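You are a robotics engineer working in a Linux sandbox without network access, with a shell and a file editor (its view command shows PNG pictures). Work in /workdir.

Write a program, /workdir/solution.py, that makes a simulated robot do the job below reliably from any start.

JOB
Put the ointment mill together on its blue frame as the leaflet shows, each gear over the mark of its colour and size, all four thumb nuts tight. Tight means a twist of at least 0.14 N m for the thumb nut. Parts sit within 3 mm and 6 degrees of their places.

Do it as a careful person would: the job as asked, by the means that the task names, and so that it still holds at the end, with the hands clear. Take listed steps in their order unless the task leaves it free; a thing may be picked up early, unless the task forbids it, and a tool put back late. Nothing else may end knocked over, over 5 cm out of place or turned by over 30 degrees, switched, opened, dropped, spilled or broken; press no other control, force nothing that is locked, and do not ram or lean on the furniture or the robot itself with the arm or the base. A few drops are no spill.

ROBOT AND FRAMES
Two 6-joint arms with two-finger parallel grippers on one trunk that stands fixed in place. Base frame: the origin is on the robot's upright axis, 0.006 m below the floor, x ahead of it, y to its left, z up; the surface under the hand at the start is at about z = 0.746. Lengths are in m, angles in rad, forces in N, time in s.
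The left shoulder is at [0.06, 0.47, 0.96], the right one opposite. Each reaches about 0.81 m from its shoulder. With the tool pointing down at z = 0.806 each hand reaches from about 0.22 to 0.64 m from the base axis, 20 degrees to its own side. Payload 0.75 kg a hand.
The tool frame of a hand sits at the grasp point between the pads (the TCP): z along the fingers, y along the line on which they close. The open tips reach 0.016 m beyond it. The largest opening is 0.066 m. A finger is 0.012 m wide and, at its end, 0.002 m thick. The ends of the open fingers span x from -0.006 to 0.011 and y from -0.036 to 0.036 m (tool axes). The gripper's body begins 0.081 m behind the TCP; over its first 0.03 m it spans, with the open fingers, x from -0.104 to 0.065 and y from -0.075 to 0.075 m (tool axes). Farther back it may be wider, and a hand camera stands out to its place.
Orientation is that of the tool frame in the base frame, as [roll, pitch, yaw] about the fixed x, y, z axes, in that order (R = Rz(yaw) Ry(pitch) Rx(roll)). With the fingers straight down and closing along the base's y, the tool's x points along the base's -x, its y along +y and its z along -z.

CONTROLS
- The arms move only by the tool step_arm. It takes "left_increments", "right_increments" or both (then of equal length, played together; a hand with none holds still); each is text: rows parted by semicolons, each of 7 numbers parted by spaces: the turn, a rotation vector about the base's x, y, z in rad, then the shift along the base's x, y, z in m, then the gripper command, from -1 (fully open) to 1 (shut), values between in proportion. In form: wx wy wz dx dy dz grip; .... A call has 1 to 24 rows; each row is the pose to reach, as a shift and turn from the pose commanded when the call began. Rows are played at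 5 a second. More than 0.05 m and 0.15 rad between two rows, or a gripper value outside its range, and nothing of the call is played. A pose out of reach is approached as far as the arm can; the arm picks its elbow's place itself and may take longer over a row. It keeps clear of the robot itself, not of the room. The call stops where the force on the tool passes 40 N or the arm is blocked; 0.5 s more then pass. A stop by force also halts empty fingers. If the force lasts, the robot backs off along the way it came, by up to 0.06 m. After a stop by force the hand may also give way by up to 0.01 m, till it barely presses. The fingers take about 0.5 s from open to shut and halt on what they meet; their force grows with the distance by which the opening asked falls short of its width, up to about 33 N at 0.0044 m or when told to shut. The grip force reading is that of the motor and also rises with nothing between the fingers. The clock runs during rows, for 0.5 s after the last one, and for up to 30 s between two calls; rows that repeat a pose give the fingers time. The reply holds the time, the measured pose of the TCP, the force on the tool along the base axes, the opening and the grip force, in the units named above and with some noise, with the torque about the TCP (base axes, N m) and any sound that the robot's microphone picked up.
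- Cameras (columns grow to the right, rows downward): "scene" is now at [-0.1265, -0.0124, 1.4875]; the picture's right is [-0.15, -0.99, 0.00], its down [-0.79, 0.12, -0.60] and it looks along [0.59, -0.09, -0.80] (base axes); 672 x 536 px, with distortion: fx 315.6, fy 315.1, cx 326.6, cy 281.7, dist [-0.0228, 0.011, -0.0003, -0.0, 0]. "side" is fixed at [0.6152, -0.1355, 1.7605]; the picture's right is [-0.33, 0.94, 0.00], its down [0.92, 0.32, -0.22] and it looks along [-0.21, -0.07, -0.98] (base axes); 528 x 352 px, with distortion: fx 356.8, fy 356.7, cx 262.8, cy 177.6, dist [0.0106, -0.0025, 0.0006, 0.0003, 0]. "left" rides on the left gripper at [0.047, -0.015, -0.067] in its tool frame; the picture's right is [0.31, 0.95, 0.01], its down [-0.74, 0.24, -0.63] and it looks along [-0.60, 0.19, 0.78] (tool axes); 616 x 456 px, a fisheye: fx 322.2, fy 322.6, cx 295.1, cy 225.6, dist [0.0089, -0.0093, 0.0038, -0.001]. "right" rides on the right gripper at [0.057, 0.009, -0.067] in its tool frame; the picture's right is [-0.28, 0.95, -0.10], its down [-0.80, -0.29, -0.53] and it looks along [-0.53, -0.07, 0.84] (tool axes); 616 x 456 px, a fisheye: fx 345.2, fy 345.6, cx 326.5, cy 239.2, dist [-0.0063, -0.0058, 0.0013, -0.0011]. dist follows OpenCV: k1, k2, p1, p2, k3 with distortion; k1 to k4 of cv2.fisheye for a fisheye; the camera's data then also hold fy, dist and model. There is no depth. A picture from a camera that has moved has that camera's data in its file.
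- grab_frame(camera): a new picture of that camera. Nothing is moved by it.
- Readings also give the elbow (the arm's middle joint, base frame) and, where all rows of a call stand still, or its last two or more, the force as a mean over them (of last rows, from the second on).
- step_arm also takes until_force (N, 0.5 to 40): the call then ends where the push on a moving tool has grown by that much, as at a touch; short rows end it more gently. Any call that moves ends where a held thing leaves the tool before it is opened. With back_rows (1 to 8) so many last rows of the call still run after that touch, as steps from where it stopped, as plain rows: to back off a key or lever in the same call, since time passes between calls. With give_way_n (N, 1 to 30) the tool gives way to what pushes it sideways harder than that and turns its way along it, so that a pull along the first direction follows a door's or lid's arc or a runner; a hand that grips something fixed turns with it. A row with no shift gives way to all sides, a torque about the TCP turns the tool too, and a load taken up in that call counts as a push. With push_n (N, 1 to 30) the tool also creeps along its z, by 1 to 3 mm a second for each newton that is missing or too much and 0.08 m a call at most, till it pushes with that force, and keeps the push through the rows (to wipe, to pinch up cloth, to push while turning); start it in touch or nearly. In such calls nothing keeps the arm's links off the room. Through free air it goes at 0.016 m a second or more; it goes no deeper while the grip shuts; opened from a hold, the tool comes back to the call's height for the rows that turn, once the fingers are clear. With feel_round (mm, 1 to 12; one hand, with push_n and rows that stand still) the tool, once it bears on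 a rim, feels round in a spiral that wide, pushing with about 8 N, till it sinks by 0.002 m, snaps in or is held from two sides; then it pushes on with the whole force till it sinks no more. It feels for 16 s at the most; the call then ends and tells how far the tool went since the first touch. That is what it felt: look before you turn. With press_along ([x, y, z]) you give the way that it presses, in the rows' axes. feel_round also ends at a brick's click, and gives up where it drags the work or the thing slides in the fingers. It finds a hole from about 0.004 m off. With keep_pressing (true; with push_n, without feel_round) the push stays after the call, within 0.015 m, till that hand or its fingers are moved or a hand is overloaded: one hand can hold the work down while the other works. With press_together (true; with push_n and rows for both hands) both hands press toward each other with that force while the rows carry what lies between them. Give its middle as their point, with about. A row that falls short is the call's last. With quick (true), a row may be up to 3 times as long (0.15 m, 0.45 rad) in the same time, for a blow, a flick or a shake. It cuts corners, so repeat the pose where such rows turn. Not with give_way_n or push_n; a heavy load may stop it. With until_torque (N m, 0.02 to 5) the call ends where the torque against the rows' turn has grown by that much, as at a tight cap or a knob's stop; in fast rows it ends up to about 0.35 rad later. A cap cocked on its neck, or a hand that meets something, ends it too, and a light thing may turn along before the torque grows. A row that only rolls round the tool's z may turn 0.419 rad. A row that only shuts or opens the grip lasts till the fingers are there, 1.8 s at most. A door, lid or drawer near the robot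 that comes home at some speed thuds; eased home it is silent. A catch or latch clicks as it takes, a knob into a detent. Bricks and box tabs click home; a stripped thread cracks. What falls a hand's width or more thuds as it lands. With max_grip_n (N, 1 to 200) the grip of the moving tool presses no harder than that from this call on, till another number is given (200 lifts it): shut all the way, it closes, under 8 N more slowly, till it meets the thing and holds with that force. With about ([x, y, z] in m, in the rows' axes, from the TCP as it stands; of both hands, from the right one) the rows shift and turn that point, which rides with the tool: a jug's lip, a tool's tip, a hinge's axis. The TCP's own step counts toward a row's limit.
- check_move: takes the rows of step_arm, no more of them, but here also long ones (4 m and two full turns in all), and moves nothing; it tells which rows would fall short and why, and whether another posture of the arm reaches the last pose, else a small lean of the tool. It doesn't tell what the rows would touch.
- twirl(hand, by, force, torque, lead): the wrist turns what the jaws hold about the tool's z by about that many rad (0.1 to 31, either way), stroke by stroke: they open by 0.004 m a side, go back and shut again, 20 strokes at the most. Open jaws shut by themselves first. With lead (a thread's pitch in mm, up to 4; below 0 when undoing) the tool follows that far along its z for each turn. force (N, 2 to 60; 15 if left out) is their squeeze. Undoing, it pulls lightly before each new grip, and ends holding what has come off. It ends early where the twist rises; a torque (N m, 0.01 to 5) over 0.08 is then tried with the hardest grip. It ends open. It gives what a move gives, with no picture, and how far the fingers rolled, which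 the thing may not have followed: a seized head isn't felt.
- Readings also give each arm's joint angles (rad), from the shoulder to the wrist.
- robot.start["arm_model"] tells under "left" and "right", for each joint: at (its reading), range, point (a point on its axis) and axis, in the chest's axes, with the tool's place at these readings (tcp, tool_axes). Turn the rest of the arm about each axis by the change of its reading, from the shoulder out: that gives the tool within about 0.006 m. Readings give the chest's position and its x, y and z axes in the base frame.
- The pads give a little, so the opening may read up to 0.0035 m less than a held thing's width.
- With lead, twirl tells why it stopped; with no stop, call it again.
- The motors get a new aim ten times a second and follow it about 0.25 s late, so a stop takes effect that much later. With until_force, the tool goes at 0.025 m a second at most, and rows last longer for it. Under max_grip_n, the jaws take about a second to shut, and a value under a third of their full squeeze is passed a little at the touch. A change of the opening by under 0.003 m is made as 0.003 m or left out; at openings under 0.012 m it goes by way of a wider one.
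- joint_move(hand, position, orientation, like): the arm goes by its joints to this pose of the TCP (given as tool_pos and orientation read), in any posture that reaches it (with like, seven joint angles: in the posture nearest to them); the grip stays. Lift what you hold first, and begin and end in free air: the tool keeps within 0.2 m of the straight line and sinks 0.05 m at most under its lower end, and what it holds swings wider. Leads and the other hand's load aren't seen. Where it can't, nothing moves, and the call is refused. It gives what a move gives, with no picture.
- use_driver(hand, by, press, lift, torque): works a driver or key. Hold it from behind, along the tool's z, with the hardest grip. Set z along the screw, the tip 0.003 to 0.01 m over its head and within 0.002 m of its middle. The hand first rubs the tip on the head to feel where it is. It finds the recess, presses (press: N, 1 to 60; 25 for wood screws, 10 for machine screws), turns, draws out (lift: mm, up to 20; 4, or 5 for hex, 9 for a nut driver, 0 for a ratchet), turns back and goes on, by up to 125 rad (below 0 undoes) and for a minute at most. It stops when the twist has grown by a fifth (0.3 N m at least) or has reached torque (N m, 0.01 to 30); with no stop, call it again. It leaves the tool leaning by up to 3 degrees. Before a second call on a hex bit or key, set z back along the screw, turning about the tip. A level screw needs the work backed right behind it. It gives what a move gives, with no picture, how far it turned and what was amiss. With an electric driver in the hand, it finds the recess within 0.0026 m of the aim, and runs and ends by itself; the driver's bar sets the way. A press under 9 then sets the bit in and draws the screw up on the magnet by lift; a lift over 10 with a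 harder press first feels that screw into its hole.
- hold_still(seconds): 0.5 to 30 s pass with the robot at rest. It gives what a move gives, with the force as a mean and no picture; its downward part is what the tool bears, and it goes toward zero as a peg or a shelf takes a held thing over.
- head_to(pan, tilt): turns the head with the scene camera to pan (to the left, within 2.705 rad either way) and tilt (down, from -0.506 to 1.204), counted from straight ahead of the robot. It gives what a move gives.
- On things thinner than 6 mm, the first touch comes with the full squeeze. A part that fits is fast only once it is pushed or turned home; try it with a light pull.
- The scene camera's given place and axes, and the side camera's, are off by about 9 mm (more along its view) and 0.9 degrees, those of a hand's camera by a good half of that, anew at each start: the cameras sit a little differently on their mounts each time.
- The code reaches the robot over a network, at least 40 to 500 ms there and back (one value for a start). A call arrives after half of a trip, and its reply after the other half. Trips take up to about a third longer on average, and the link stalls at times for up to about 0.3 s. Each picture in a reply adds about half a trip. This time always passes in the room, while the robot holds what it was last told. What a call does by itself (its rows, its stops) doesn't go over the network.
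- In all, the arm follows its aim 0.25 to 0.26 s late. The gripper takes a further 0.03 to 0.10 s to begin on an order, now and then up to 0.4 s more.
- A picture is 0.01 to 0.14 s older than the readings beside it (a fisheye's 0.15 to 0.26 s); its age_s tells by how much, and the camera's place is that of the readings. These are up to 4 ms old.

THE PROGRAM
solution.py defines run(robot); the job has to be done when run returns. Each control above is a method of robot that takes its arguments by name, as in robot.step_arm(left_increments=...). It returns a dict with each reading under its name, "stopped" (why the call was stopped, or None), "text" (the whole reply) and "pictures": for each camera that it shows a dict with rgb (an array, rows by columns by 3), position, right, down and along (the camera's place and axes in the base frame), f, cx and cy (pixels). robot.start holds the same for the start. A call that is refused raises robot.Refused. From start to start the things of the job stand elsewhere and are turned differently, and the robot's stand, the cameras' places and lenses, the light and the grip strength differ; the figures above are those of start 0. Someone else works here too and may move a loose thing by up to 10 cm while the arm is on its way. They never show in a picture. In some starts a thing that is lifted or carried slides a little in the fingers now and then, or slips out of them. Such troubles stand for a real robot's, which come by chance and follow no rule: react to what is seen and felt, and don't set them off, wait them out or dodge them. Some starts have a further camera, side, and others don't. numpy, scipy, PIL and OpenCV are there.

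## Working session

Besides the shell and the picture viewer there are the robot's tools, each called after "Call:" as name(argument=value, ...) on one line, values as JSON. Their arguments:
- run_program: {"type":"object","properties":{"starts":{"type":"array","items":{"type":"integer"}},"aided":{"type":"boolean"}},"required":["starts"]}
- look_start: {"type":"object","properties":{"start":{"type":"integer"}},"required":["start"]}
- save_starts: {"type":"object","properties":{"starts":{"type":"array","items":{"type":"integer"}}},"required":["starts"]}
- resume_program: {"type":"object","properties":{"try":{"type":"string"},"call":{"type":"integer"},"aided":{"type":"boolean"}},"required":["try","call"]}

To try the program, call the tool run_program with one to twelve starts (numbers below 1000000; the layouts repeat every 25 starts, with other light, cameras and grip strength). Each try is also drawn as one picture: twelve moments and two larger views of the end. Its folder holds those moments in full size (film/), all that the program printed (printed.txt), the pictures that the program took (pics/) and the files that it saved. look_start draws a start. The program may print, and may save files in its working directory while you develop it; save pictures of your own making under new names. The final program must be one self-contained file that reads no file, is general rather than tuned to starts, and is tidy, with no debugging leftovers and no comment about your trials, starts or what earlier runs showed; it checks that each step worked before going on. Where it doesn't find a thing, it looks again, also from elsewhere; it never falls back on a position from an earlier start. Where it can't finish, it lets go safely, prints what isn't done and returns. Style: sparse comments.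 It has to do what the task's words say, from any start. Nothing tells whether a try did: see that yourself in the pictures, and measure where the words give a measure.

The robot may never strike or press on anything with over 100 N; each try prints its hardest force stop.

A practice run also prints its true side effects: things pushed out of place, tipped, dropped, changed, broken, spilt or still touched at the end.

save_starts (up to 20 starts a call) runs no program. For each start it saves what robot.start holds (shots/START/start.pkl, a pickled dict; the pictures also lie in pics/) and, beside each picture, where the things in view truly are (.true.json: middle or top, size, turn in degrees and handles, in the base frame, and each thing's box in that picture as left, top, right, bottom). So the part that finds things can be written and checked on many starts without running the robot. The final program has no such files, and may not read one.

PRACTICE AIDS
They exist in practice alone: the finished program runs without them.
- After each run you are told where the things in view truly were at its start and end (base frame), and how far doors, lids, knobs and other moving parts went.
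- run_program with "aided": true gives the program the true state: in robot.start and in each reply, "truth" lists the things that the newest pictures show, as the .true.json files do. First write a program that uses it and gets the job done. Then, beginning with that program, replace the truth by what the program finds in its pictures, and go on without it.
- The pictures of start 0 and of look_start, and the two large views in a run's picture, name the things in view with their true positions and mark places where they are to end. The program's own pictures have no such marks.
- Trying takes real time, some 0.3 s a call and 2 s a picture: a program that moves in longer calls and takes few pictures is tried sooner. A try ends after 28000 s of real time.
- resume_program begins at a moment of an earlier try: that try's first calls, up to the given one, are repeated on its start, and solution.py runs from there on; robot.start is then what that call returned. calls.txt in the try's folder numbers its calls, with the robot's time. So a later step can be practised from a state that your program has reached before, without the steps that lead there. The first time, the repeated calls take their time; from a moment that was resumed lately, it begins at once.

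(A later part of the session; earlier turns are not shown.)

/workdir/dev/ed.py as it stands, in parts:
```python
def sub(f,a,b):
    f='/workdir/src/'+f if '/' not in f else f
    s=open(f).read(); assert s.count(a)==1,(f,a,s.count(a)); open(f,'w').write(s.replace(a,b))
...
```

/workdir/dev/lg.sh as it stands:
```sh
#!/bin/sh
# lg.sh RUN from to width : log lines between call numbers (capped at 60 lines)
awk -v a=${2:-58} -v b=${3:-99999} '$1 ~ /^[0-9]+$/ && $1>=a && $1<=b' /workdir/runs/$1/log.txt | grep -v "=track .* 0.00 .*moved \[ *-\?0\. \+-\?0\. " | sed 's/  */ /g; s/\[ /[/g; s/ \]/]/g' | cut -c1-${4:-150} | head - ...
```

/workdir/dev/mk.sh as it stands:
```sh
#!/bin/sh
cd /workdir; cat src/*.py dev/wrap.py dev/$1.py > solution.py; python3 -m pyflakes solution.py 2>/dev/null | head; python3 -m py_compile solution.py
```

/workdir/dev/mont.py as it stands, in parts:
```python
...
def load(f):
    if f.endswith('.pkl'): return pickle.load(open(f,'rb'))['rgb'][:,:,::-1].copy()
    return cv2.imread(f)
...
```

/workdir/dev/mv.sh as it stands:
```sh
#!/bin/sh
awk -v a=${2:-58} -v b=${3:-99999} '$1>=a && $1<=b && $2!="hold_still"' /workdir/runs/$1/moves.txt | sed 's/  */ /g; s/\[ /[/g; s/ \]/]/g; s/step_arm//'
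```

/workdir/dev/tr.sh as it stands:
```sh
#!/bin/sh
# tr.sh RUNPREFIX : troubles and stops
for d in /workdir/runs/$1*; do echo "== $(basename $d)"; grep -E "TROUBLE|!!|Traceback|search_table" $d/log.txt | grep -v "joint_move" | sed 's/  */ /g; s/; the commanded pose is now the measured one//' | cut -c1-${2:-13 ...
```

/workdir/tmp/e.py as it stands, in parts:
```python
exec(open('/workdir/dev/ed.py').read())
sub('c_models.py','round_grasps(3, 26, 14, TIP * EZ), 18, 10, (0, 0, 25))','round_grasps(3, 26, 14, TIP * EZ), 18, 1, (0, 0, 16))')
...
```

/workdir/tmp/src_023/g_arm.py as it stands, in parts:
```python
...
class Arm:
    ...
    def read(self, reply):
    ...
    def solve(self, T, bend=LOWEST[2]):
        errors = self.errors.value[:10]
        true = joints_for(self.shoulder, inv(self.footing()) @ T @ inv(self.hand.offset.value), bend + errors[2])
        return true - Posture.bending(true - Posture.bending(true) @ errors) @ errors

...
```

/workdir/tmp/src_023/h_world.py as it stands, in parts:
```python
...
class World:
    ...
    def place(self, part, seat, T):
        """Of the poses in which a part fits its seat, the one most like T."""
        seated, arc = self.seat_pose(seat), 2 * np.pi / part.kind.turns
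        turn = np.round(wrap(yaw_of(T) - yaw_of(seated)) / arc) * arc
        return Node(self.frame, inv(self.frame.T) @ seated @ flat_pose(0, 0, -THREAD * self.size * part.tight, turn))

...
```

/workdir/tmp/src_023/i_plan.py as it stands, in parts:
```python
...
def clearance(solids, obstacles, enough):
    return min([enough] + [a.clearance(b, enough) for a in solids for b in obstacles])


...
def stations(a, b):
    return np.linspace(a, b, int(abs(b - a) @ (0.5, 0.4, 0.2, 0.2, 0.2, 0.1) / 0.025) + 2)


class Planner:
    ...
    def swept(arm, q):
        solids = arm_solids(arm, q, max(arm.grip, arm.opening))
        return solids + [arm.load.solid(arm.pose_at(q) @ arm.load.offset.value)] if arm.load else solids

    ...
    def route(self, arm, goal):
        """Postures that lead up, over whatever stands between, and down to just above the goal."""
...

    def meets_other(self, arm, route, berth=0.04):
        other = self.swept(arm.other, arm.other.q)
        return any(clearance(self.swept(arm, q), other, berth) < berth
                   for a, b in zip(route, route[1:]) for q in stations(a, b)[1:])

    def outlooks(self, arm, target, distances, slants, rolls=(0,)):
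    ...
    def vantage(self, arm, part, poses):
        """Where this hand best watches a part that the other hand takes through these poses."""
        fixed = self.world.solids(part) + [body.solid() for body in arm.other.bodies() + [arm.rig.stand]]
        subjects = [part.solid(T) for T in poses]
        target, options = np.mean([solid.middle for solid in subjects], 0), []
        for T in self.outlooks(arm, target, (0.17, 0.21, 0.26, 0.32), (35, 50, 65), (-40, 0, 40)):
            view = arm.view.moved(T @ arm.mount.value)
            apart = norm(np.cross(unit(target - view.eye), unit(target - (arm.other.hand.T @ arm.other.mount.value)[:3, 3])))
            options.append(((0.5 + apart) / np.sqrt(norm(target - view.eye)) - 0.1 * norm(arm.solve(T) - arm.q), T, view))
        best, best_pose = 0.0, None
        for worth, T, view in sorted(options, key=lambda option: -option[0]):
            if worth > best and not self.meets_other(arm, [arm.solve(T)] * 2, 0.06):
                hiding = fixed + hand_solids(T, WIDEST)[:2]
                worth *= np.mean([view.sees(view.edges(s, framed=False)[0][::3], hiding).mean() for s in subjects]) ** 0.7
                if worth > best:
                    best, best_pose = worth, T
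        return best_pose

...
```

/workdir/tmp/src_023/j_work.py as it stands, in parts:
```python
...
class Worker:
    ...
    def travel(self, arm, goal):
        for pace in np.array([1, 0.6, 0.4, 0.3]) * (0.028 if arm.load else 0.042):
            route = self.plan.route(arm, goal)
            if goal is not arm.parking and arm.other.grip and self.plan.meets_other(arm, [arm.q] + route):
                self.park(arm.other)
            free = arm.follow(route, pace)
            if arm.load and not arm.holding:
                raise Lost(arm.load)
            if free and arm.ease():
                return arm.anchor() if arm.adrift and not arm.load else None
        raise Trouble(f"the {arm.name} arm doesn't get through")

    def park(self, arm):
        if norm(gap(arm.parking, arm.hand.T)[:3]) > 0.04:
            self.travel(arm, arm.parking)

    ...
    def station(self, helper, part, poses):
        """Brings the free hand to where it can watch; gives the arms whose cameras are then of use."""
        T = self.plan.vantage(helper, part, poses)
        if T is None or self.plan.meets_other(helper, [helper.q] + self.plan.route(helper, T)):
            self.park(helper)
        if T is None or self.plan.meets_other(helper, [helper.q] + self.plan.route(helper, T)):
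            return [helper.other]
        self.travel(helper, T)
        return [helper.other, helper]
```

```bash
cd /workdir && cat dev/ed.py && python3 - <<'E'
exec(open('dev/ed.py').read())
sub('src/i_plan.py','''    def meets_other(self, arm, route, berth=0.04):
        other = self.swept(arm.other, arm.other.q)
        return any(clearance(self.swept(arm, q), other, berth) < berth
                   for a, b in zip(route, route[1:]) for q in stations(a, b)[1:])
''','''    def meets(self, arm, route, obstacles, berth):
        return any(clearance(self.swept(arm, q), obstacles, berth) < berth
                   for a, b in zip(route, route[1:]) for q in stations(a, b)[:0:-2])

    def crosses(self, arm, route, berth=0.04):
        """Whether a route meets the other arm, or ends between that and its parking place."""
        other = arm.other
        return (self.meets(arm, route, self.swept(other, other.q), berth)
                or self.meets(other, [other.q, other.solve(other.parking)], self.swept(arm, route[-1]), berth))
''')
sub('src/i_plan.py',"not self.meets_other(arm, [arm.solve(T)] * 2, 0.06)","not self.crosses(arm, [arm.solve(arm.parking), arm.solve(T)], 0.06)")
sub('src/j_work.py',"self.plan.meets_other(arm, [arm.q] + route):","self.plan.crosses(arm, [arm.q] + route):")
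sub('src/j_work.py','''        if T is None or self.plan.meets_other(helper, [helper.q] + self.plan.route(helper, T)):
            self.park(helper)
        if T is None or self.plan.meets_other(helper, [helper.q] + self.plan.route(helper, T)):
            return [helper.other]
        self.travel(helper, T)
        return [helper.other, helper]
''','''        for _ in range(2):
            if T is not None and not self.plan.crosses(helper, [helper.q] + self.plan.route(helper, T)):
                self.travel(helper, T)
                return [helper.other, helper]
            self.park(helper)
        return [helper.other]
''')
E
grep -n meets_other src/*.py; (time python3 dev/fake.py "[0]") 2>&1 | tail -5 & python3 dev/fake.py "[11]"; wait; grep -h "vantage\|travel left" tmp/fake0.txt | tail -32 | cut -c1-80
```

```text
def sub(f,a,b):
    f='/workdir/src/'+f if '/' not in f else f
    s=open(f).read(); assert s.count(a)==1,(f,a,s.count(a)); open(f,'w').write(s.replace(a,b))
def redef(f,name,new):
    """replace a function or method by name"""
    import ast
    f='/workdir/src/'+f; s=open(f).read(); N=[n for n in ast.walk(ast.parse(s)) if isinstance(n,ast.FunctionDef) and n.name==name]; assert len(N)==1,(f,name,len(N))
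    n=N[0]; L=s.split('\n'); a=min([n.lineno]+[d.lineno for d in n.decorator_list])-1
    L[a:n.end_lineno+(not new)]=new.strip('\n').split('\n') if new else []; open(f,'w').write('\n'.join(L))
11 [6, 6] [305. -30. 730.]@-90 ['pot'] [304.9 -98.5 730. ]@-90 [-49.8  41.3] [] sim 798 cpu 26
0 [6, 6] [ 305. -120.  746.]@-90 ['pot'] [ 305.8 -119.3  746. ]@-89 [-26.   39.5] [] sim 910 cpu 34

real	0m35.231s
user	0m34.847s
sys	0m0.172s
 252   444   =vantage left [150.6  58.4 931.7]@2
 253   448   =travel left [150.6  58.4 931.7]@2 [ 0.7  3.2  3.3  0.6 -0.2 -0.1]
 273   482   =vantage left [359.3 131.8 911.8]@-152
 274   486   =travel left [ 330.  450. 1060.]@0 [ 0.9  0.2 -9.8  0.1  2.6  0.2]
 275   489   =travel left [359.3 131.8 911.8]@-152 [-2.2  2.4  4.5  0.3  0.7 -0.
 301   526   =vantage left [438.6 -25.7 954.5]@-58
 302   530   =travel left [438.6 -25.7 954.5]@-58 [-4.   3.7  7.1  0.7  0.9  0.1
 327   565    =travel left [ 330.  450. 1060.]@0 [ 1.8 -2.1 -6.7  0.2  2.2 -0.2]
 329   572   =vantage left [349.   95.8 978.7]@-90
 330   576   =travel left [349.   95.8 978.7]@-90 [-1.3  1.6  3.5  0.7  0.7 -0. 
 354   611   =vantage left [403.3 -28.  965.3]@-167
 355   614   =travel left [403.3 -28.  965.3]@-167 [-3.8  4.4  6.3  0.8  0.8  0.
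 365   629     =travel left [ 330.  450. 1060.]@0 [ 0.9 -0.6 -6.6  0.2  2.  -0.3
 378   660   =vantage left [274.8 -85.7 984.4]@-30
 379   664   =travel left [274.8 -85.7 984.4]@-30 [-0.2  3.4  6.3  1.   0.2 -0.1
 389   679  =travel left [ 330.  450. 1060.]@0 [ 1.3 -1.2 -6.9  0.4  2.4 -0. ]
 399   695    =travel left [332.9  60.3 815.3]@-78 [-2.1  4.8  2.9  0.8  0.5  0.
 411   715   =travel left [396.5 -53.1 908.3]@-59 [-3.   5.7 10.2  0.7  0.5  0.1
 411   715   =vantage right [ 387.3 -213.1  980.3]@137
 427   741  =travel left [ 330.  450. 1060.]@0 [ 1.7 -1.2 -6.7  0.2  2.5 -0.1]
 443   770   =vantage left [265.7 -59.8 949.8]@-137
 444   774   =travel left [265.7 -59.8 949.8]@-137 [-1.3  3.2  4.4  1.   0.6  0.
 457   792  =travel left [ 330.  450. 1060.]@0 [ 1.4 -0.8 -6.5 -0.1  2.7 -0.1]
 464   805    =travel left [314.6  16.4 814.9]@-109 [-3.6  4.6  4.3  0.9  0.8  0
 474   822   =travel left [264.  -53.7 907.7]@-59 [-0.   2.   8.   0.6  0.1  0.2
 474   822   =vantage right [ 326.8 -144.8  971.2]@120
 490   846  =travel left [ 330.  450. 1060.]@0 [ 1.4 -0.1 -7.1  0.1  2.1  0.1]
 505   873   =vantage left [378.7  97.8 991.7]@-152
 506   876   =travel left [378.7  97.8 991.7]@-152 [-1.9  2.2  3.   0.6  0.9 -0.
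 519   894  =travel left [ 330.  450. 1060.]@0 [ 2.1 -0.9 -6.2  0.5  2.2 -0.2]
 521   901  =travel left [262.8 -15.  963.7]@-60 [-1.1  3.5  3.2  1.   0.3 -0.1]
 523   907  =travel left [ 330.  450. 1060.]@0 [ 1.5 -1.3 -7.   0.4  2.3 -0. ]
```

```bash
cd /workdir && dev/mk.sh s1
```

```text
(no output)
```

Call:
run_program(starts=[16,17,18,19,20,21,23,24], aided=true)

```text
start 16: the program ran to its end; ended at 1924 s after 1179 calls; force stops 1, the hardest at 40 N; side effects: none; picture: runs/024_start16/film.png
truly, at the start (base frame, m): mill frame middle [0.503, -0.112, 0.805], turned -101.0 degrees; drive roller middle [0.673, 0.057, 0.778], turned -115.0 degrees; feed roller middle [0.567, 0.113, 0.778], turned -115.0 degrees; outlet roller middle [0.616, 0.075, 0.78], turned -115.0 degrees; clamp bar middle [0.577, -0.255, 0.75], turned -98.0 degrees; gear guard middle [0.605, -0.38, 0.798], turned -84.0 degrees; clamp bar middle [0.554, -0.327, 0.75], turned -87.0 degrees; gear guard middle [0.619, -0.442, 0.798], turned 89.0 degrees; hopper middle [0.414, -0.378, 0.76], turned -111.0 degrees; outlet chute middle [0.421, -0.257, 0.775], turned -17.0 degrees; catch pot middle [0.407, 0.111, 0.755], turned -68.0 degrees; thumb nut middle [0.433, 0.226, 0.747], turned -164.0 degrees; thumb nut middle [0.49, 0.205, 0.747], turned 175.0 degrees; thumb nut middle [0.417, 0.05, 0.747], turned -171.0 degrees; thumb nut middle [0.484, 0.09, 0.747], turned -136.0 degrees
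truly, at the end (base frame, m): mill frame middle [0.306, -0.09, 0.805], turned -90.0 degrees; drive roller middle [0.335, -0.091, 0.823], turned -90.0 degrees; feed roller middle [0.372, -0.083, 0.822], turned -90.0 degrees; outlet roller middle [0.3, -0.097, 0.825], turned -90.0 degrees; clamp bar middle [0.336, -0.15, 0.858], turned -90.0 degrees; gear guard middle [0.336, -0.174, 0.81], turned -90.0 degrees; clamp bar middle [0.336, -0.029, 0.858], turned -90.0 degrees; gear guard middle [0.336, -0.006, 0.81], turned 90.0 degrees; hopper middle [0.354, -0.089, 0.863], turned -90.0 degrees; outlet chute middle [0.259, -0.09, 0.787], turned -89.0 degrees; catch pot middle [0.221, -0.089, 0.767], turned -118.0 degrees; thumb nut middle [0.269, -0.15, 0.868], turned -42.0 degrees; thumb nut middle [0.269, -0.03, 0.868], turned 148.0 degrees; thumb nut middle [0.403, -0.03, 0.868], turned -167.0 degrees; thumb nut middle [0.403, -0.15, 0.868], turned -148.0 degrees; epidermis block middle [0.375, -0.504, 0.748], turned -88.0 degrees
The mill is together and its four thumb nuts are tight.
calls 1179 wall 2747 cpu 144 MB 503

start 17: the program ran to its end; ended at 831 s after 488 calls; force stops 0; side effects: none; picture: runs/024_start17/film.png
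truly, at the start (base frame, m): mill frame middle [0.507, -0.092, 0.806], turned -100.0 degrees; drive roller middle [0.623, 0.148, 0.779], turned -105.0 degrees; feed roller middle [0.506, 0.186, 0.779], turned -104.0 degrees; outlet roller middle [0.562, 0.156, 0.781], turned -104.0 degrees; clamp bar middle [0.549, -0.235, 0.75], turned -94.0 degrees; gear guard middle [0.607, -0.359, 0.8], turned -98.0 degrees; clamp bar middle [0.541, -0.292, 0.75], turned -102.0 degrees; gear guard middle [0.562, -0.41, 0.8], turned 60.0 degrees; hopper middle [0.385, -0.37, 0.761], turned -63.0 degrees; outlet chute middle [0.401, -0.245, 0.776], turned 9.0 degrees; catch pot middle [0.302, -0.006, 0.756], turned -65.0 degrees; thumb nut middle [0.271, 0.101, 0.748], turned -162.0 degrees; thumb nut middle [0.337, 0.137, 0.748], turned -155.0 degrees; thumb nut middle [0.348, 0.187, 0.748], turned 144.0 degrees; thumb nut middle [0.418, 0.108, 0.748], turned 161.0 degrees; epidermis block middle [0.415, -0.491, 0.748], turned -94.0 degrees
truly, at the end (base frame, m): mill frame middle [0.306, -0.042, 0.806], turned -90.0 degrees; drive roller middle [0.337, -0.043, 0.825], turned -90.0 degrees; feed roller middle [0.373, -0.034, 0.824], turned -90.0 degrees; outlet roller middle [0.3, -0.05, 0.827], turned -89.0 degrees; clamp bar middle [0.549, -0.235, 0.75], turned -94.0 degrees; gear guard middle [0.607, -0.359, 0.8], turned -98.0 degrees; clamp bar middle [0.541, -0.292, 0.75], turned -102.0 degrees; gear guard middle [0.562, -0.41, 0.8], turned 60.0 degrees; hopper middle [0.385, -0.37, 0.761], turned -63.0 degrees; outlet chute middle [0.297, -0.18, 0.764], turned 30.0 degrees; catch pot middle [0.22, -0.043, 0.767], turned 4.0 degrees; thumb nut middle [0.271, 0.101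, 0.748], turned -162.0 degrees; thumb nut middle [0.337, 0.137, 0.748], turned -155.0 degrees; thumb nut middle [0.348, 0.187, 0.748], turned 144.0 degrees; thumb nut middle [0.418, 0.108, 0.748], turned 161.0 degrees; epidermis block middle [0.415, -0.491, 0.748], turned -94.0 degrees
Giving up: a chute is not to be found.
Not done: fit the chute, fit the guard, fit the guard, fit the clamp bar, fit the clamp bar, fit the thumb nut, fit the thumb nut, fit the thumb nut, fit the thumb nut, fit the hopper.
calls 488 wall 1179 cpu 123 MB 520

start 18: the program ran to its end; ended at 1368 s after 959 calls; force stops 0; side effects: none; picture: runs/024_start18/film.png
truly, at the start (base frame, m): mill frame middle [0.506, -0.061, 0.802], turned -84.0 degrees; drive roller middle [0.629, 0.16, 0.776], turned -103.0 degrees; feed roller middle [0.515, 0.193, 0.776], turned -103.0 degrees; outlet roller middle [0.569, 0.166, 0.778], turned -103.0 degrees; clamp bar middle [0.597, -0.192, 0.748], turned -71.0 degrees; gear guard middle [0.572, -0.306, 0.796], turned -84.0 degrees; clamp bar middle [0.58, -0.255, 0.748], turned -88.0 degrees; gear guard middle [0.647, -0.364, 0.796], turned 97.0 degrees; hopper middle [0.352, -0.345, 0.758], turned -105.0 degrees; outlet chute middle [0.324, -0.169, 0.773], turned -6.0 degrees; catch pot middle [0.417, 0.111, 0.753], turned -68.0 degrees; thumb nut middle [0.317, 0.238, 0.745], turned 164.0 degrees; thumb nut middle [0.445, 0.259, 0.745], turned -161.0 degrees; thumb nut middle [0.298, 0.049, 0.745], turned -160.0 degrees; thumb nut middle [0.367, 0.16, 0.745], turned 156.0 degrees; roller cradle middle [0.571, 0.173, 0.752], turned -103.0 degrees
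truly, at the end (base frame, m): mill frame middle [0.301, -0.042, 0.802], turned -92.0 degrees; drive roller middle [0.331, -0.044, 0.82], turned -92.0 degrees; feed roller middle [0.366, -0.038, 0.819], turned -92.0 degrees; outlet roller middle [0.296, -0.05, 0.822], turned -92.0 degrees; clamp bar middle [0.329, -0.102, 0.855], turned -92.0 degrees; gear guard middle [0.328, -0.126, 0.807], turned -92.0 degrees; clamp bar middle [0.333, 0.016, 0.855], turned -92.0 degrees; gear guard middle [0.333, 0.039, 0.807], turned 88.0 degrees; hopper middle [0.352, -0.345, 0.758], turned -105.0 degrees; outlet chute middle [0.255, -0.041, 0.784], turned -92.0 degrees; catch pot middle [0.218, -0.04, 0.765], turned -160.0 degrees; thumb nut middle [0.317, 0.238, 0.745], turned 164.0 degrees; thumb nut middle [0.394, -0.105, 0.864], turned -179.0 degrees; thumb nut middle [0.304, 0.157, 0.745], turned -140.0 degrees; thumb nut middle [0.367, 0.16, 0.745], turned 156.0 degrees; epidermis block middle [0.459, -0.424, 0.746], turned -144.0 degrees
Giving up: the right hand was stopped while it turned.
Not done: tighten the thumb nut, fit the thumb nut, fit the thumb nut, fit the thumb nut, fit the hopper.
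calls 959 wall 1965 cpu 128 MB 507

start 19: the program ran to its end; ended at 2379 s after 1468 calls; force stops 7, the hardest at 40 N; side effects: none; picture: runs/024_start19/film.png
truly, at the start (base frame, m): mill frame middle [0.491, -0.111, 0.803], turned -87.0 degrees; drive roller middle [0.641, 0.099, 0.777], turned -101.0 degrees; feed roller middle [0.522, 0.13, 0.776], turned -101.0 degrees; outlet roller middle [0.579, 0.104, 0.779], turned -101.0 degrees; clamp bar middle [0.599, -0.272, 0.747], turned -100.0 degrees; gear guard middle [0.613, -0.371, 0.797], turned -94.0 degrees; clamp bar middle [0.562, -0.329, 0.747], turned -90.0 degrees; gear guard middle [0.601, -0.448, 0.797], turned 74.0 degrees; hopper middle [0.415, -0.386, 0.758], turned -111.0 degrees; outlet chute middle [0.381, -0.286, 0.773], turned 8.0 degrees; catch pot middle [0.291, -0.086, 0.753], turned -90.0 degrees; thumb nut middle [0.343, 0.078, 0.745], turned 132.0 degrees; thumb nut middle [0.386, 0.194, 0.745], turned 160.0 degrees; thumb nut middle [0.294, 0.129, 0.745], turned 159.0 degrees; thumb nut middle [0.439, 0.058, 0.745], turned -167.0 degrees; roller cradle middle [0.581, 0.111, 0.751], turned -101.0 degrees
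truly, at the end (base frame, m): mill frame middle [0.305, -0.032, 0.803], turned -96.0 degrees; drive roller middle [0.335, -0.036, 0.822], turned -96.0 degrees; feed roller middle [0.373, -0.032, 0.822], turned -96.0 degrees; outlet roller middle [0.298, -0.039, 0.824], turned -96.0 degrees; clamp bar middle [0.33, -0.096, 0.859], turned -96.0 degrees; gear guard middle [0.327, -0.121, 0.809], turned -96.0 degrees; clamp bar middle [0.342, 0.027, 0.859], turned -96.0 degrees; gear guard middle [0.344, 0.05, 0.809], turned 84.0 degrees; hopper middle [0.355, -0.036, 0.863], turned -96.0 degrees; outlet chute middle [0.256, -0.027, 0.785], turned -97.0 degrees; catch pot middle [0.219, -0.023, 0.765], turned 155.0 degrees; thumb nut middle [0.261, -0.09, 0.869], turned -144.0 degrees; thumb nut middle [0.398, -0.104, 0.869], turned 169.0 degrees; thumb nut middle [0.273, 0.033, 0.869], turned -10.0 degrees; thumb nut middle [0.41, 0.019, 0.869], turned 107.0 degrees; epidermis block middle [0.416, -0.506, 0.746], turned -82.0 degrees
The mill is together and its four thumb nuts are tight.
calls 1468 wall 3467 cpu 163 MB 517

start 20: the program ran to its end; ended at 954 s after 579 calls; force stops 0; side effects: none; picture: runs/024_start20/film.png
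truly, at the start (base frame, m): mill frame middle [0.524, -0.063, 0.804], turned -86.0 degrees; drive roller middle [0.661, 0.157, 0.778], turned -82.0 degrees; feed roller middle [0.543, 0.147, 0.778], turned -82.0 degrees; outlet roller middle [0.603, 0.141, 0.78], turned -82.0 degrees; clamp bar middle [0.585, -0.23, 0.75], turned -79.0 degrees; gear guard middle [0.584, -0.351, 0.798], turned -77.0 degrees; clamp bar middle [0.586, -0.281, 0.75], turned -67.0 degrees; gear guard middle [0.639, -0.392, 0.798], turned 92.0 degrees; hopper middle [0.316, -0.203, 0.76], turned -73.0 degrees; outlet chute middle [0.455, -0.222, 0.775], turned -13.0 degrees; catch pot middle [0.33, 0.017, 0.756], turned -85.0 degrees; thumb nut middle [0.357, 0.194, 0.748], turned -178.0 degrees; thumb nut middle [0.444, 0.227, 0.748], turned -163.0 degrees; thumb nut middle [0.337, 0.091, 0.748], turned -168.0 degrees; thumb nut middle [0.421, 0.139, 0.748], turned 172.0 degrees; epidermis block middle [0.424, -0.442, 0.749], turned -111.0 degrees
truly, at the end (base frame, m): mill frame middle [0.308, -0.038, 0.804], turned -89.0 degrees; drive roller middle [0.337, -0.038, 0.822], turned -89.0 degrees; feed roller middle [0.372, -0.029, 0.822], turned -89.0 degrees; outlet roller middle [0.302, -0.046, 0.824], turned -89.0 degrees; clamp bar middle [0.585, -0.23, 0.75], turned -79.0 degrees; gear guard middle [0.584, -0.351, 0.798], turned -77.0 degrees; clamp bar middle [0.586, -0.281, 0.75], turned -67.0 degrees; gear guard middle [0.639, -0.392, 0.798], turned 92.0 degrees; hopper middle [0.322, -0.292, 0.76], turned -73.0 degrees; outlet chute middle [0.455, -0.222, 0.775], turned -13.0 degrees; catch pot middle [0.215, 0.183, 0.756], turned -85.0 degrees; thumb nut middle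 [0.357, 0.194, 0.748], turned -178.0 degrees; thumb nut middle [0.444, 0.227, 0.748], turned -163.0 degrees; thumb nut middle [0.337, 0.091, 0.748], turned -168.0 degrees; thumb nut middle [0.421, 0.139, 0.748], turned 172.0 degrees; epidermis block middle [0.424, -0.442, 0.749], turned -111.0 degrees
Giving up: the left hand can't get to its place.
Not done: fit the pot, fit the chute, fit the guard, fit the guard, fit the clamp bar, fit the clamp bar, fit the thumb nut, fit the thumb nut, fit the thumb nut, fit the thumb nut, fit the hopper.
calls 579 wall 1244 cpu 112 MB 610

start 21: the program ran to its end; ended at 1672 s after 1142 calls; force stops 0; side effects: none; picture: runs/024_start21/film.png
truly, at the start (base frame, m): mill frame middle [0.488, -0.035, 0.803], turned -96.0 degrees; drive roller middle [0.609, 0.159, 0.778], turned -97.0 degrees; feed roller middle [0.494, 0.179, 0.777], turned -97.0 degrees; outlet roller middle [0.55, 0.158, 0.779], turned -97.0 degrees; clamp bar middle [0.528, -0.198, 0.75], turned -75.0 degrees; gear guard middle [0.569, -0.288, 0.797], turned -84.0 degrees; clamp bar middle [0.536, -0.25, 0.75], turned -81.0 degrees; gear guard middle [0.509, -0.354, 0.797], turned 106.0 degrees; hopper middle [0.377, -0.279, 0.76], turned -88.0 degrees; outlet chute middle [0.303, -0.048, 0.774], turned 21.0 degrees; catch pot middle [0.318, 0.061, 0.755], turned -106.0 degrees; thumb nut middle [0.347, 0.245, 0.747], turned 144.0 degrees; thumb nut middle [0.351, 0.195, 0.747], turned 169.0 degrees; thumb nut middle [0.305, 0.176, 0.747], turned 162.0 degrees; thumb nut middle [0.409, 0.155, 0.747], turned -174.0 degrees; roller cradle middle [0.551, 0.165, 0.754], turned -97.0 degrees
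truly, at the end (base frame, m): mill frame middle [0.304, -0.014, 0.803], turned -90.0 degrees; drive roller middle [0.334, -0.015, 0.821], turned -90.0 degrees; feed roller middle [0.368, -0.008, 0.821], turned -90.0 degrees; outlet roller middle [0.298, -0.021, 0.823], turned -90.0 degrees; clamp bar middle [0.333, 0.045, 0.856], turned -90.0 degrees; gear guard middle [0.334, -0.097, 0.808], turned -90.0 degrees; clamp bar middle [0.334, -0.072, 0.856], turned -90.0 degrees; gear guard middle [0.334, 0.068, 0.808], turned 90.0 degrees; hopper middle [0.352, -0.013, 0.86], turned -90.0 degrees; outlet chute middle [0.258, -0.014, 0.786], turned -89.0 degrees; catch pot middle [0.223, -0.015, 0.766], turned -55.0 degrees; thumb nut middle [0.399, -0.073, 0.865], turned -73.0 degrees; thumb nut middle [0.398, 0.044, 0.865], turned 80.0 degrees; thumb nut middle [0.268, 0.044, 0.865], turned 70.0 degrees; thumb nut middle [0.268, -0.073, 0.865], turned 110.0 degrees; epidermis block middle [0.36, -0.421, 0.748], turned -51.0 degrees
The mill is together and its four thumb nuts are tight.
calls 1142 wall 2564 cpu 147 MB 509

start 23: the program ran to its end; ended at 1186 s after 703 calls; force stops 0; side effects: none; picture: runs/024_start23/film.png
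truly, at the start (base frame, m): mill frame middle [0.528, 0.018, 0.796], turned -97.0 degrees; drive roller middle [0.655, 0.234, 0.77], turned -96.0 degrees; feed roller middle [0.54, 0.252, 0.77], turned -95.0 degrees; outlet roller middle [0.597, 0.233, 0.772], turned -95.0 degrees; clamp bar middle [0.581, -0.139, 0.742], turned -99.0 degrees; gear guard middle [0.621, -0.243, 0.789], turned -105.0 degrees; clamp bar middle [0.59, -0.189, 0.742], turned -103.0 degrees; gear guard middle [0.571, -0.32, 0.789], turned 76.0 degrees; hopper middle [0.307, -0.224, 0.752], turned -96.0 degrees; outlet chute middle [0.416, -0.13, 0.767], turned -11.0 degrees; catch pot middle [0.375, 0.066, 0.748], turned -97.0 degrees; thumb nut middle [0.459, 0.193, 0.74], turned 173.0 degrees; thumb nut middle [0.375, 0.198, 0.74], turned 151.0 degrees; thumb nut middle [0.331, 0.156, 0.74], turned 166.0 degrees; thumb nut middle [0.486, 0.261, 0.74], turned -135.0 degrees; epidermis block middle [0.42, -0.367, 0.741], turned -84.0 degrees
truly, at the end (base frame, m): mill frame middle [0.307, 0.013, 0.796], turned -91.0 degrees; drive roller middle [0.336, 0.012, 0.813], turned -91.0 degrees; feed roller middle [0.371, 0.019, 0.813], turned -91.0 degrees; outlet roller middle [0.301, 0.006, 0.815], turned -91.0 degrees; clamp bar middle [0.581, -0.139, 0.742], turned -99.0 degrees; gear guard middle [0.621, -0.243, 0.789], turned -105.0 degrees; clamp bar middle [0.59, -0.189, 0.742], turned -103.0 degrees; gear guard middle [0.341, 0.216, 0.754], turned -39.0 degrees; hopper middle [0.307, -0.224, 0.752], turned -96.0 degrees; outlet chute middle [0.261, 0.013, 0.778], turned -91.0 degrees; catch pot middle [0.225, 0.013, 0.759], turned 131.0 degrees; thumb nut middle [0.459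, 0.193, 0.74], turned 173.0 degrees; thumb nut middle [0.385, 0.219, 0.741], turned 163.0 degrees; thumb nut middle [0.33, 0.151, 0.741], turned 162.0 degrees; thumb nut middle [0.486, 0.261, 0.74], turned -135.0 degrees; fat block middle [0.413, -0.474, 0.748], turned -89.0 degrees
Giving up: a guard is not to be found.
Not done: fit the guard, fit the guard, fit the clamp bar, fit the clamp bar, fit the thumb nut, fit the thumb nut, fit the thumb nut, fit the thumb nut, fit the hopper.
calls 703 wall 1727 cpu 143 MB 514

start 24: the program ran to its end; ended at 452 s after 208 calls; force stops 0; side effects: none; picture: runs/024_start24/film.png
truly, at the start (base frame, m): mill frame middle [0.52, -0.096, 0.794], turned -95.0 degrees; drive roller middle [0.687, 0.115, 0.768], turned -94.0 degrees; feed roller middle [0.569, 0.13, 0.768], turned -94.0 degrees; outlet roller middle [0.628, 0.112, 0.77], turned -94.0 degrees; clamp bar middle [0.582, -0.271, 0.74], turned -98.0 degrees; gear guard middle [0.527, -0.373, 0.788], turned -94.0 degrees; clamp bar middle [0.481, -0.32, 0.74], turned -79.0 degrees; gear guard middle [0.614, -0.421, 0.788], turned 107.0 degrees; hopper middle [0.323, -0.264, 0.75], turned -63.0 degrees; outlet chute middle [0.332, -0.123, 0.765], turned -12.0 degrees; catch pot middle [0.326, 0.025, 0.745], turned -107.0 degrees; thumb nut middle [0.408, 0.1, 0.738], turned -169.0 degrees; thumb nut middle [0.348, 0.169, 0.738], turned -160.0 degrees; thumb nut middle [0.32, 0.09, 0.738], turned 145.0 degrees; thumb nut middle [0.448, 0.116, 0.738], turned 162.0 degrees; roller cradle middle [0.628, 0.119, 0.744], turned -94.0 degrees
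truly, at the end (base frame, m): mill frame middle [0.52, -0.096, 0.794], turned -95.0 degrees; drive roller middle [0.618, 0.149, 0.768], turned -94.0 degrees; feed roller middle [0.498, 0.168, 0.768], turned -94.0 degrees; outlet roller middle [0.558, 0.147, 0.77], turned -94.0 degrees; clamp bar middle [0.582, -0.271, 0.74], turned -98.0 degrees; gear guard middle [0.527, -0.373, 0.788], turned -94.0 degrees; clamp bar middle [0.481, -0.32, 0.74], turned -79.0 degrees; gear guard middle [0.614, -0.421, 0.788], turned 107.0 degrees; hopper middle [0.323, -0.264, 0.75], turned -63.0 degrees; outlet chute middle [0.288, -0.062, 0.748], turned -21.0 degrees; catch pot middle [0.326, 0.025, 0.745], turned -107.0 degrees; thumb nut middle [0.408, 0.1, 0.738], turned -169.0 degrees; thumb nut middle [0.348, 0.169, 0.738], turned -160.0 degrees; thumb nut middle [0.32, 0.09, 0.738], turned 145.0 degrees; thumb nut middle [0.399, 0.199, 0.738], turned 162.0 degrees; epidermis block middle [0.383, -0.496, 0.739], turned -56.0 degrees
Giving up: a chute is not to be found.
Not done: fit the drive roller, fit the feed roller, fit the outlet roller, fit the pot, fit the chute, fit the guard, fit the guard, fit the clamp bar, fit the clamp bar, fit the thumb nut, fit the thumb nut, fit the thumb nut, fit the thumb nut, fit the hopper.
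calls 208 wall 684 cpu 108 MB 504
```

```bash
cd /workdir; dev/tr.sh 024 | cut -c1-130 | awk '{k=$0; sub(/^ *[0-9]+ +[0-9]+/,"",k); if (k!=p) print; p=k}' | head -90
```

```text
== 024_start16
 59 113 search_table
 211 366 !! step_arm stopped in row 6 (left hand): the force on the tool passed its limit at 40 N (the readings are from after the
== 024_start17
 59 112 search_table
 394 618 !! step_arm stopped in row 4 (right hand): the held thing left the tool
 394 618 TROUBLE travel the chute is not where it was
 396 622 search_table .
 486 820 TROUBLE search_table a chute is not to be found
 486 820 TROUBLE install a chute is not to be found
== 024_start18
 58 106 search_table
 370 554 TROUBLE sight the pot is not where it was
 370 554 search_table .
 797 1144 !! step_arm stopped in row 1 (right hand): the held thing left the tool
 797 1144 TROUBLE screw_down the right hand was stopped while it turned
 811 1163 !! step_arm stopped in row 6 (right hand): the held thing left the tool
 811 1163 TROUBLE screw_down the right hand was stopped while it turned
 826 1184 !! step_arm stopped in row 6 (right hand): the held thing left the tool
 826 1184 TROUBLE screw_down the right hand was stopped while it turned
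 845 1210 !! step_arm stopped in row 8 (right hand): the held thing left the tool
 845 1210 TROUBLE screw_down the right hand was stopped while it turned
 862 1232 !! step_arm stopped in row 6 (right hand): the held thing left the tool
 862 1232 TROUBLE screw_down the right hand was stopped while it turned
 880 1256 !! step_arm stopped in row 7 (right hand): the held thing left the tool
== 024_start19
 59 114 search_table
 199 348 !! step_arm stopped in row 7 (left hand): the force on the tool passed its limit at 40 N (the readings are from after the
 202 355 !! step_arm stopped in row 4 (left hand): the force on the tool passed its limit at 40 N (the readings are from after the
 205 361 !! step_arm stopped in row 6 (left hand): the force on the tool passed its limit at 40 N (the readings are from after the
 207 365 !! step_arm stopped in row 5 (left hand): the force on the tool passed its limit at 40 N (the readings are from after the
 260 439 !! step_arm stopped in row 3 (left hand): the force on the tool passed its limit at 40 N (the readings are from after the
 296 500 !! step_arm stopped in row 7 (left hand): the force on the tool passed its limit at 40 N (the readings are from after the
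 500 814 TROUBLE sight the chute is not where it was
 500 814 search_table .
 514 847 TROUBLE sight the chute is not where it was
 514 847 search_table .
== 024_start20
 59 117 search_table
 420 739 TROUBLE sight the pot is not where it was
 420 739 search_table .
 440 772 TROUBLE settle the left hand can't get to its place
 475 816 TROUBLE reach_for the left hand's fingers don't get to their place
 490 835 TROUBLE settle the left hand can't get to its place
 557 920 TROUBLE reach_for the left hand's fingers don't get to their place
 574 941 TROUBLE settle the left hand can't get to its place
== 024_start21
 59 104 search_table
== 024_start23
 58 110 search_table
 604 946 TROUBLE insert the guard doesn't go home
 604 946 TROUBLE ferry there is no room to put the guard aside
 609 956 search_table .
 701 1173 TROUBLE search_table a guard is not to be found
 701 1173 TROUBLE install a guard is not to be found
== 024_start24
 58 113 search_table
 116 229 TROUBLE sight the chute is not where it was
 116 229 search_table .
 206 439 TROUBLE search_table a chute is not to be found
```

```bash
cd /workdir && echo 17; dev/lg.sh 024_start17 380 396 170 200 | grep -v =settle | head -12; dev/mv.sh 024_start17 390 395; echo 24; dev/lg.sh 024_start24 105 116 170 200 | grep -v =settle | head; echo 18; dev/lg.sh 024_start18 762 800 170 200 | grep -v =settle | head -24; dev/mv.sh 024_start18 782 798 | cut -c1-120
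```

```text
17
 381 598 =track chute 0.86 ['0.90/111', 'p1.00'] moved [0.4 1.2 -0.1 -0. 0. -0.] vs truth [-1.1 0.2 0.4] yaw 9/9 tilt 0/0
 384 601 =track chute 0.83 ['0.87/126', 'p1.00'] moved [0.2 -0.3 -0.3 -0. 0. -0.1] vs truth [-0.9 -0. 0.4] yaw 9/9 tilt 0/0
 389 608 =set_grip right 0.00 1.10
 392 611 =track chute 0.80 ['0.84/117'] moved [-0.4 -0. -0.2 0.1 0.4 -0.1] vs truth [-0.9 -0.5 0.8] yaw 8/9 tilt 1/1
 392 611 fit_in chute (0,-43,12,0)
 393 616 =travel left [330. 450. 1060.]@0 [2.4 -1.6 -1.3 0.1 0.7 0.1]
 394 618 !! step_arm stopped in row 4 (right hand): the held thing left the tool; the commanded pose is now the measured one
 394 618 TROUBLE travel the chute is not where it was
 394 618 recover the chute is not where it was
 394 618 let_go left
 394 618 let_go right
 395 620 =set_grip right 10.17 9.90
390  r [364.9 -245.8 837.4] F[1.8 0.4 -8.8] tz-0.12 q6 -2.06 o1.1/33 d[16.8 -32. 1.1 5.1 1.1 34.2 1000.]
393  l [331.8 449. 1058.5] F[10. -1.5 1.9] tz0.05 q6 0.09 o64.6/0 d[20.3 -7.9 -1.8 101. 497.4 218.5 -947.7]
394  r [360.7 -248.1 893.6] F[2.4 -0.1 1.7] tz0.02 q6 -1.97 o0.0/26 d[56.9 76.5 -1690.6 -118.7 239.1 102.8 1000.]
395  r [360.6 -248.1 893.6] F[-3.5 -2.7 0.6] tz-0.10 q6 -1.97 o9.9/0 d[0. 0. 0. 0. 0. 0. 691.9]
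24
 106 208 =set_grip left 0.00 33.70
 112 220 =set_grip left 43.47 43.70
 113 222 bring_frame
 113 222 =frame_track (.,(chute,pot))
 113 222 =best_carry chute <right c0.3 lean20 drop0>
 113 222 =ferry chute <right c0.3 lean20 drop0>
 113 222 put_aside chute <right c0.3 lean20 drop0>
 113 222 pick chute <right c0.3 lean20 drop0>
 113 222 reach_for chute <right c0.3 lean20 drop0>
 114 228 =travel right [368.8 -127.8 853.8]@43 [-2.6 -4. 3.5 -1. 0.7 -0.3]
18
 766 1108 =set_grip right 38.66 38.80
 768 1113 =set_grip right 0.00 23.60
 785 1129 =set_grip right 38.66 38.80
 787 1134 =set_grip right 0.00 23.50
 797 1144 !! step_arm stopped in row 1 (right hand): the held thing left the tool; the commanded pose is now the measured one
 797 1144 TROUBLE screw_down the right hand was stopped while it turned
 797 1144 recover the right hand was stopped while it turned
 797 1144 let_go left
 797 1144 let_go right
 798 1145 =set_grip right 32.66 33.00
 799 1147 tighten thumb nut
 799 1147 =best_carry thumb nut <right c0.0 lean0 drop0>
782  r [404.1 -90.5 879.8] F[-0.6 -0.1 0.3] tz0.23 q6 2.68 o23.6/24 d[-0.9 6.2 -400. 0. 0. 0. 1000.]
783  r [404.2 -90.4 879.7] F[7.1 6.3 1.5] tz0.21 q6 2.78 o23.6/25 d[-0.2 1.6 -100. 0. 0. 0. 1000.]
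784  r [404.1 -90.6 879.7] F[3.1 3.7 0.2] tz0.27 q6 2.88 o23.8/24 d[-0.2 1.4 -90. 0. 0. 0. 1000.]
785  r [404.2 -90.8 879.7] F[1.9 -0.2 1.] tz-0.02 q6 2.88 o38.8/0 d[0. 0. 0. 0. 0. 0. -171.6]
786  r [404.3 -90.1 880.7] F[0.7 0.5 -0.2] tz0.02 q6 -2.88 o38.8/0 d[12.4 -90. 5789.3 0. 0. 0. -171.6]
787  r [404.6 -90.3 880.7] F[5. 5.9 2.3] tz-0.06 q6 -2.88 o23.5/24 d[0. 0. 0. 0. 0. 0. 1000.]
788  r [404.5 -90.6 880.7] F[-2.2 -2.7 0.6] tz0.09 q6 -2.50 o23.1/24 d[-0.9 6.2 -400. 0. 0. 0. 1000.]
789  r [406.3 -91. 880.9] F[-6.7 -8.5 0.3] tz0.28 q6 -2.13 o23.8/24 d[-0.9 6.2 -400. 0. 0. 0. 1000.]
790  r [407.7 -92. 880.8] F[-3.2 -4.3 0.3] tz0.12 q6 -2.00 o22.9/24 d[-0.2 1.6 -100. 0. 0. 0. 1000.]
791  r [410.5 -96.4 880.9] F[3.8 -0.7 2.] tz-0.02 q6 -1.59 o19.9/24 d[-0.9 6.2 -400. 0. 0. 0. 1000.]
792  r [410.2 -101.6 880.6] F[-0.6 -4.7 5.5] tz0.15 q6 -1.21 o14.3/24 d[-0.9 6.2 -400. 0. 0. 0. 1000.]
793  r [409.7 -102.5 880.6] F[-1.5 -6.4 7.2] tz0.26 q6 -1.11 o13.1/24 d[-0.2 1.6 -100. 0. 0. 0. 1000.]
794  r [408.1 -104.2 880.8] F[-3.6 -7.5 8.8] tz0.14 q6 -1.00 o8.7/24 d[-0.2 1.6 -100. 0. 0. 0. 1000.]
795  r [407.2 -105. 880.9] F[-8.3 -13.7 8.4] tz0.21 q6 -0.91 o7.2/24 d[-0.2 1.6 -100. 0. 0. 0. 1000.]
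796  r [405.5 -105.4 880.8] F[-8.8 -12.5 11.7] tz0.07 q6 -0.80 o2.2/24 d[-0.2 1.6 -100. 0. 0. 0. 1000.]
797  r [403. -106.2 881.3] F[1.3 2.4 4.] tz0.02 q6 -0.40 o0.0/19 d[-0.9 6.2 -400. 0. 0. 0. 1000.]
798  r [403. -106.3 881.2] F[2.4 2.2 0.3] tz-0.01 q6 -0.40 o33.0/0 d[0. 0. 0. 0. 0. 0. 10.2]
```

```bash
cd /workdir && ls runs/024_start24/raw | grep png | sed -n 15,32p | tr '\n' ' '; ls runs/024_start17/raw | grep png | awk '$0>"0388" && $0<"0412"' | tr '\n' ' '; cat dev/mont.py
```

```text
0051_right.png 0054_right.png 0057_right.png 0061_left.png 0066_left.png 0077_left.png 0080_left.png 0094_left.png 0097_left.png 0100_left.png 0116_right.png 0119_right.png 0122_right.png 0126_right.png 0129_right.png 0132_right.png 0136_right.png 0139_left.png 0392_right.png 0400_right.png 0403_right.png 0406_right.png 0409_right.png import sys,pickle,glob,cv2,numpy as np
def load(f):
    if f.endswith('.pkl'): return pickle.load(open(f,'rb'))['rgb'][:,:,::-1].copy()
    return cv2.imread(f)
def mont(ims,out,cols=2,scale=1.0,rot=False,labels=None):
    L=[]
    for i,im in enumerate(ims):
        lab=labels[i] if labels else (im.split('/')[-1] if isinstance(im,str) else str(i))
        if isinstance(im,str): im=load(im)
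        if rot: im=im[::-1,::-1]
        im=cv2.resize(im,None,fx=scale,fy=scale,interpolation=cv2.INTER_CUBIC if scale>=1 else cv2.INTER_AREA)
        cv2.putText(im,lab,(3,14),0,0.5,(0,255,255),1); L.append(im)
    h=max(i.shape[0] for i in L);w=max(i.shape[1] for i in L);rows=-(-len(L)//cols)
    W=np.zeros((rows*h,cols*w,3),np.uint8)
    for i,im in enumerate(L): W[(i//cols)*h:(i//cols)*h+im.shape[0],(i%cols)*w:(i%cols)*w+im.shape[1]]=im
    cv2.imwrite(out,W)
if __name__=='__main__':
    a=sys.argv; mont(a[4:],'/workdir/tmp/m.png',int(a[1]),float(a[2]),a[3]=='r')
```

```bash
cd /workdir && R=runs/024_start24/raw; S=runs/024_start17/raw; python3 dev/mont.py 3 0.8 r $R/0116_right.png $R/0119_right.png $R/0122_right.png $S/0400_right.png $S/0403_right.png $S/0406_right.png; python3 - <<'E'
import pickle,glob
for f in ['runs/024_start24/raw/0057_right.truth','runs/024_start24/raw/0116_right.truth','runs/024_start24/raw/0119_right.truth','runs/024_start17/raw/0400_right.truth']:
    print([ {k:v for k,v in o.items() if k!='box'} for o in pickle.load(open(f,'rb')) if 'chute' in o['name']])
E
dev/mv.sh 024_start24 112 116; dev/lg.sh 024_start18 700 766 170 200 | grep -v "=settle False" | tail -24;  python3 dev/strokes.py 024 | grep -A3 start18 | head -8
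```

```text
[{'name': 'outlet chute', 'centre': [0.332, -0.123, 0.765], 'size': [0.093, 0.042, 0.07], 'yaw': -12.0, 'tilt': 0, 'foot_top_z': [0.73, 0.8]}]
[{'name': 'outlet chute', 'centre': [0.288, -0.062, 0.748], 'size': [0.093, 0.042, 0.07], 'yaw': -21.0, 'tilt': 63, 'foot_top_z': [0.714, 0.783]}]
[{'name': 'outlet chute', 'centre': [0.288, -0.062, 0.748], 'size': [0.093, 0.042, 0.07], 'yaw': -21.0, 'tilt': 63, 'foot_top_z': [0.714, 0.783]}]
[{'name': 'outlet chute', 'centre': [0.297, -0.18, 0.764], 'size': [0.096, 0.044, 0.072], 'yaw': 30.0, 'tilt': 79, 'foot_top_z': [0.729, 0.8]}]
112  l [493.8 162.7 773.8] F[-0.1 -0.1 -1.] tz-0.03 q6 -1.09 o43.7/0 d[0. 0. 0. 0. 0. 0. -317.2]
113  l [486.1 162. 812.9] F[11.6 -7.7 -6.1] tz0.00 q6 -1.06 o43.7/0 d[-9.7 -3.8 -5.3 -13.6 -1.6 43.2 -317.2]
114  r [365.8 -137.9 856.9] F[-4. -6.3 3.] tz-0.01 q6 0.13 o35.9/0 d[160.3 -286.8 677.4 38.5 316. -201.9 -93.8]
 726 1025 =follow_mill True ['0.78/1259'] [0.1 -0.1 0.4 -0.1 0. -0.] [-0.1 0.1 0. 0. 0. -0.1] vs truth [0.4 0.4 -0.5] yaw -87/-88 tilt 0/0
 726 1025 =track thumb nut 0.73 ['0.77/129'] moved [-0.1 -0.6 0.4 0.4 -0.2 -0.] vs truth [-0.1 1.3 -0.3] yaw 133/-30 tilt 0/0
 726 1025 misfit thumb nut 0.30 [-0.5 0.4 0.5 -0.4 -0.1 0.]
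 726 1025 tighten thumb nut
 726 1025 =best_carry thumb nut <right c0.0 lean0 drop0>
 727 1030 =travel left [330. 450. 1060.]@0 [1.8 -0.3 -0.7 0.1 1. 0.4]
 728 1034 =travel right [402.9 -85. 917.6]@138 [-4.1 -3.8 4.1 -0.6 1. -0.]
 730 1035 =follow_mill True ['0.79/697'] [-0.4 -0. 0.5 0. 0. 0.] vs truth [0.2 0.3 -0.4] yaw -87/-88 tilt 0/0
 732 1038 =settle True 2 [0.7 0.4 -0. -0.6 0.7 0.] b [-1 -24 4 -3 -6 -1] q3 0.94
 736 1042 =settle True 3 [0.7 -0.5 -0.9 0.1 -0.1 -0.1] b [0 -25 6 0 -10 -1] q3 1.00
 736 1042 =settle True 0 [0.7 -0.5 -0.9 0.1 -0.1 -0.1] b [0 -25 6 0 -10 -1] q3 1.00
 737 1043 screw_down thumb nut <right c0.0 lean0 drop0> . 33.4684
 739 1047 =set_grip right 0.00 23.40
 741 1053 =set_grip right 38.66 39.00
 743 1058 =set_grip right 0.00 22.70
 745 1062 =set_grip right 38.66 38.70
 747 1067 =set_grip right 0.00 23.10
 749 1072 =set_grip right 38.66 38.90
 751 1077 =set_grip right 0.00 23.40
 753 1083 =set_grip right 38.66 38.80
 755 1088 =set_grip right 0.00 23.60
 757 1093 =set_grip right 38.66 38.60
 760 1099 =set_grip right 0.00 23.80
 766 1108 =set_grip right 38.66 38.80
024_start18 737 r 405,-90 n 8 back 1 1 1 1 1 1 0 1 end 1 1 1 2 1 2 1 1 o 0.0..23.8 tz 0.28
024_start18 808 r 405,-89 n 1 back 1 end 16 o 0.0..23.6 tz 0.03
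024_start18 823 r 404,-89 n 1 back 1 end 17 o 0.0..23.5 tz 0.04
024_start18 842 r 405,-89 n 1 back 1 end 16 o 0.0..23.5 tz 0.02
024_start18 859 r 406,-88 n 1 back 0 end 16 o 0.0..23.5 tz 0.04
024_start18 877 r 407,-89 n 1 back 0 end 15 o 0.0..23.6 tz 0.03
024_start18 896 r 406,-90 n 1 back 0 end 15 o 0.0..23.8 tz 0.06
024_start18 913 r 404,-89 n 1 back 0 end 15 o 0.0..23.6 tz 0.05
```

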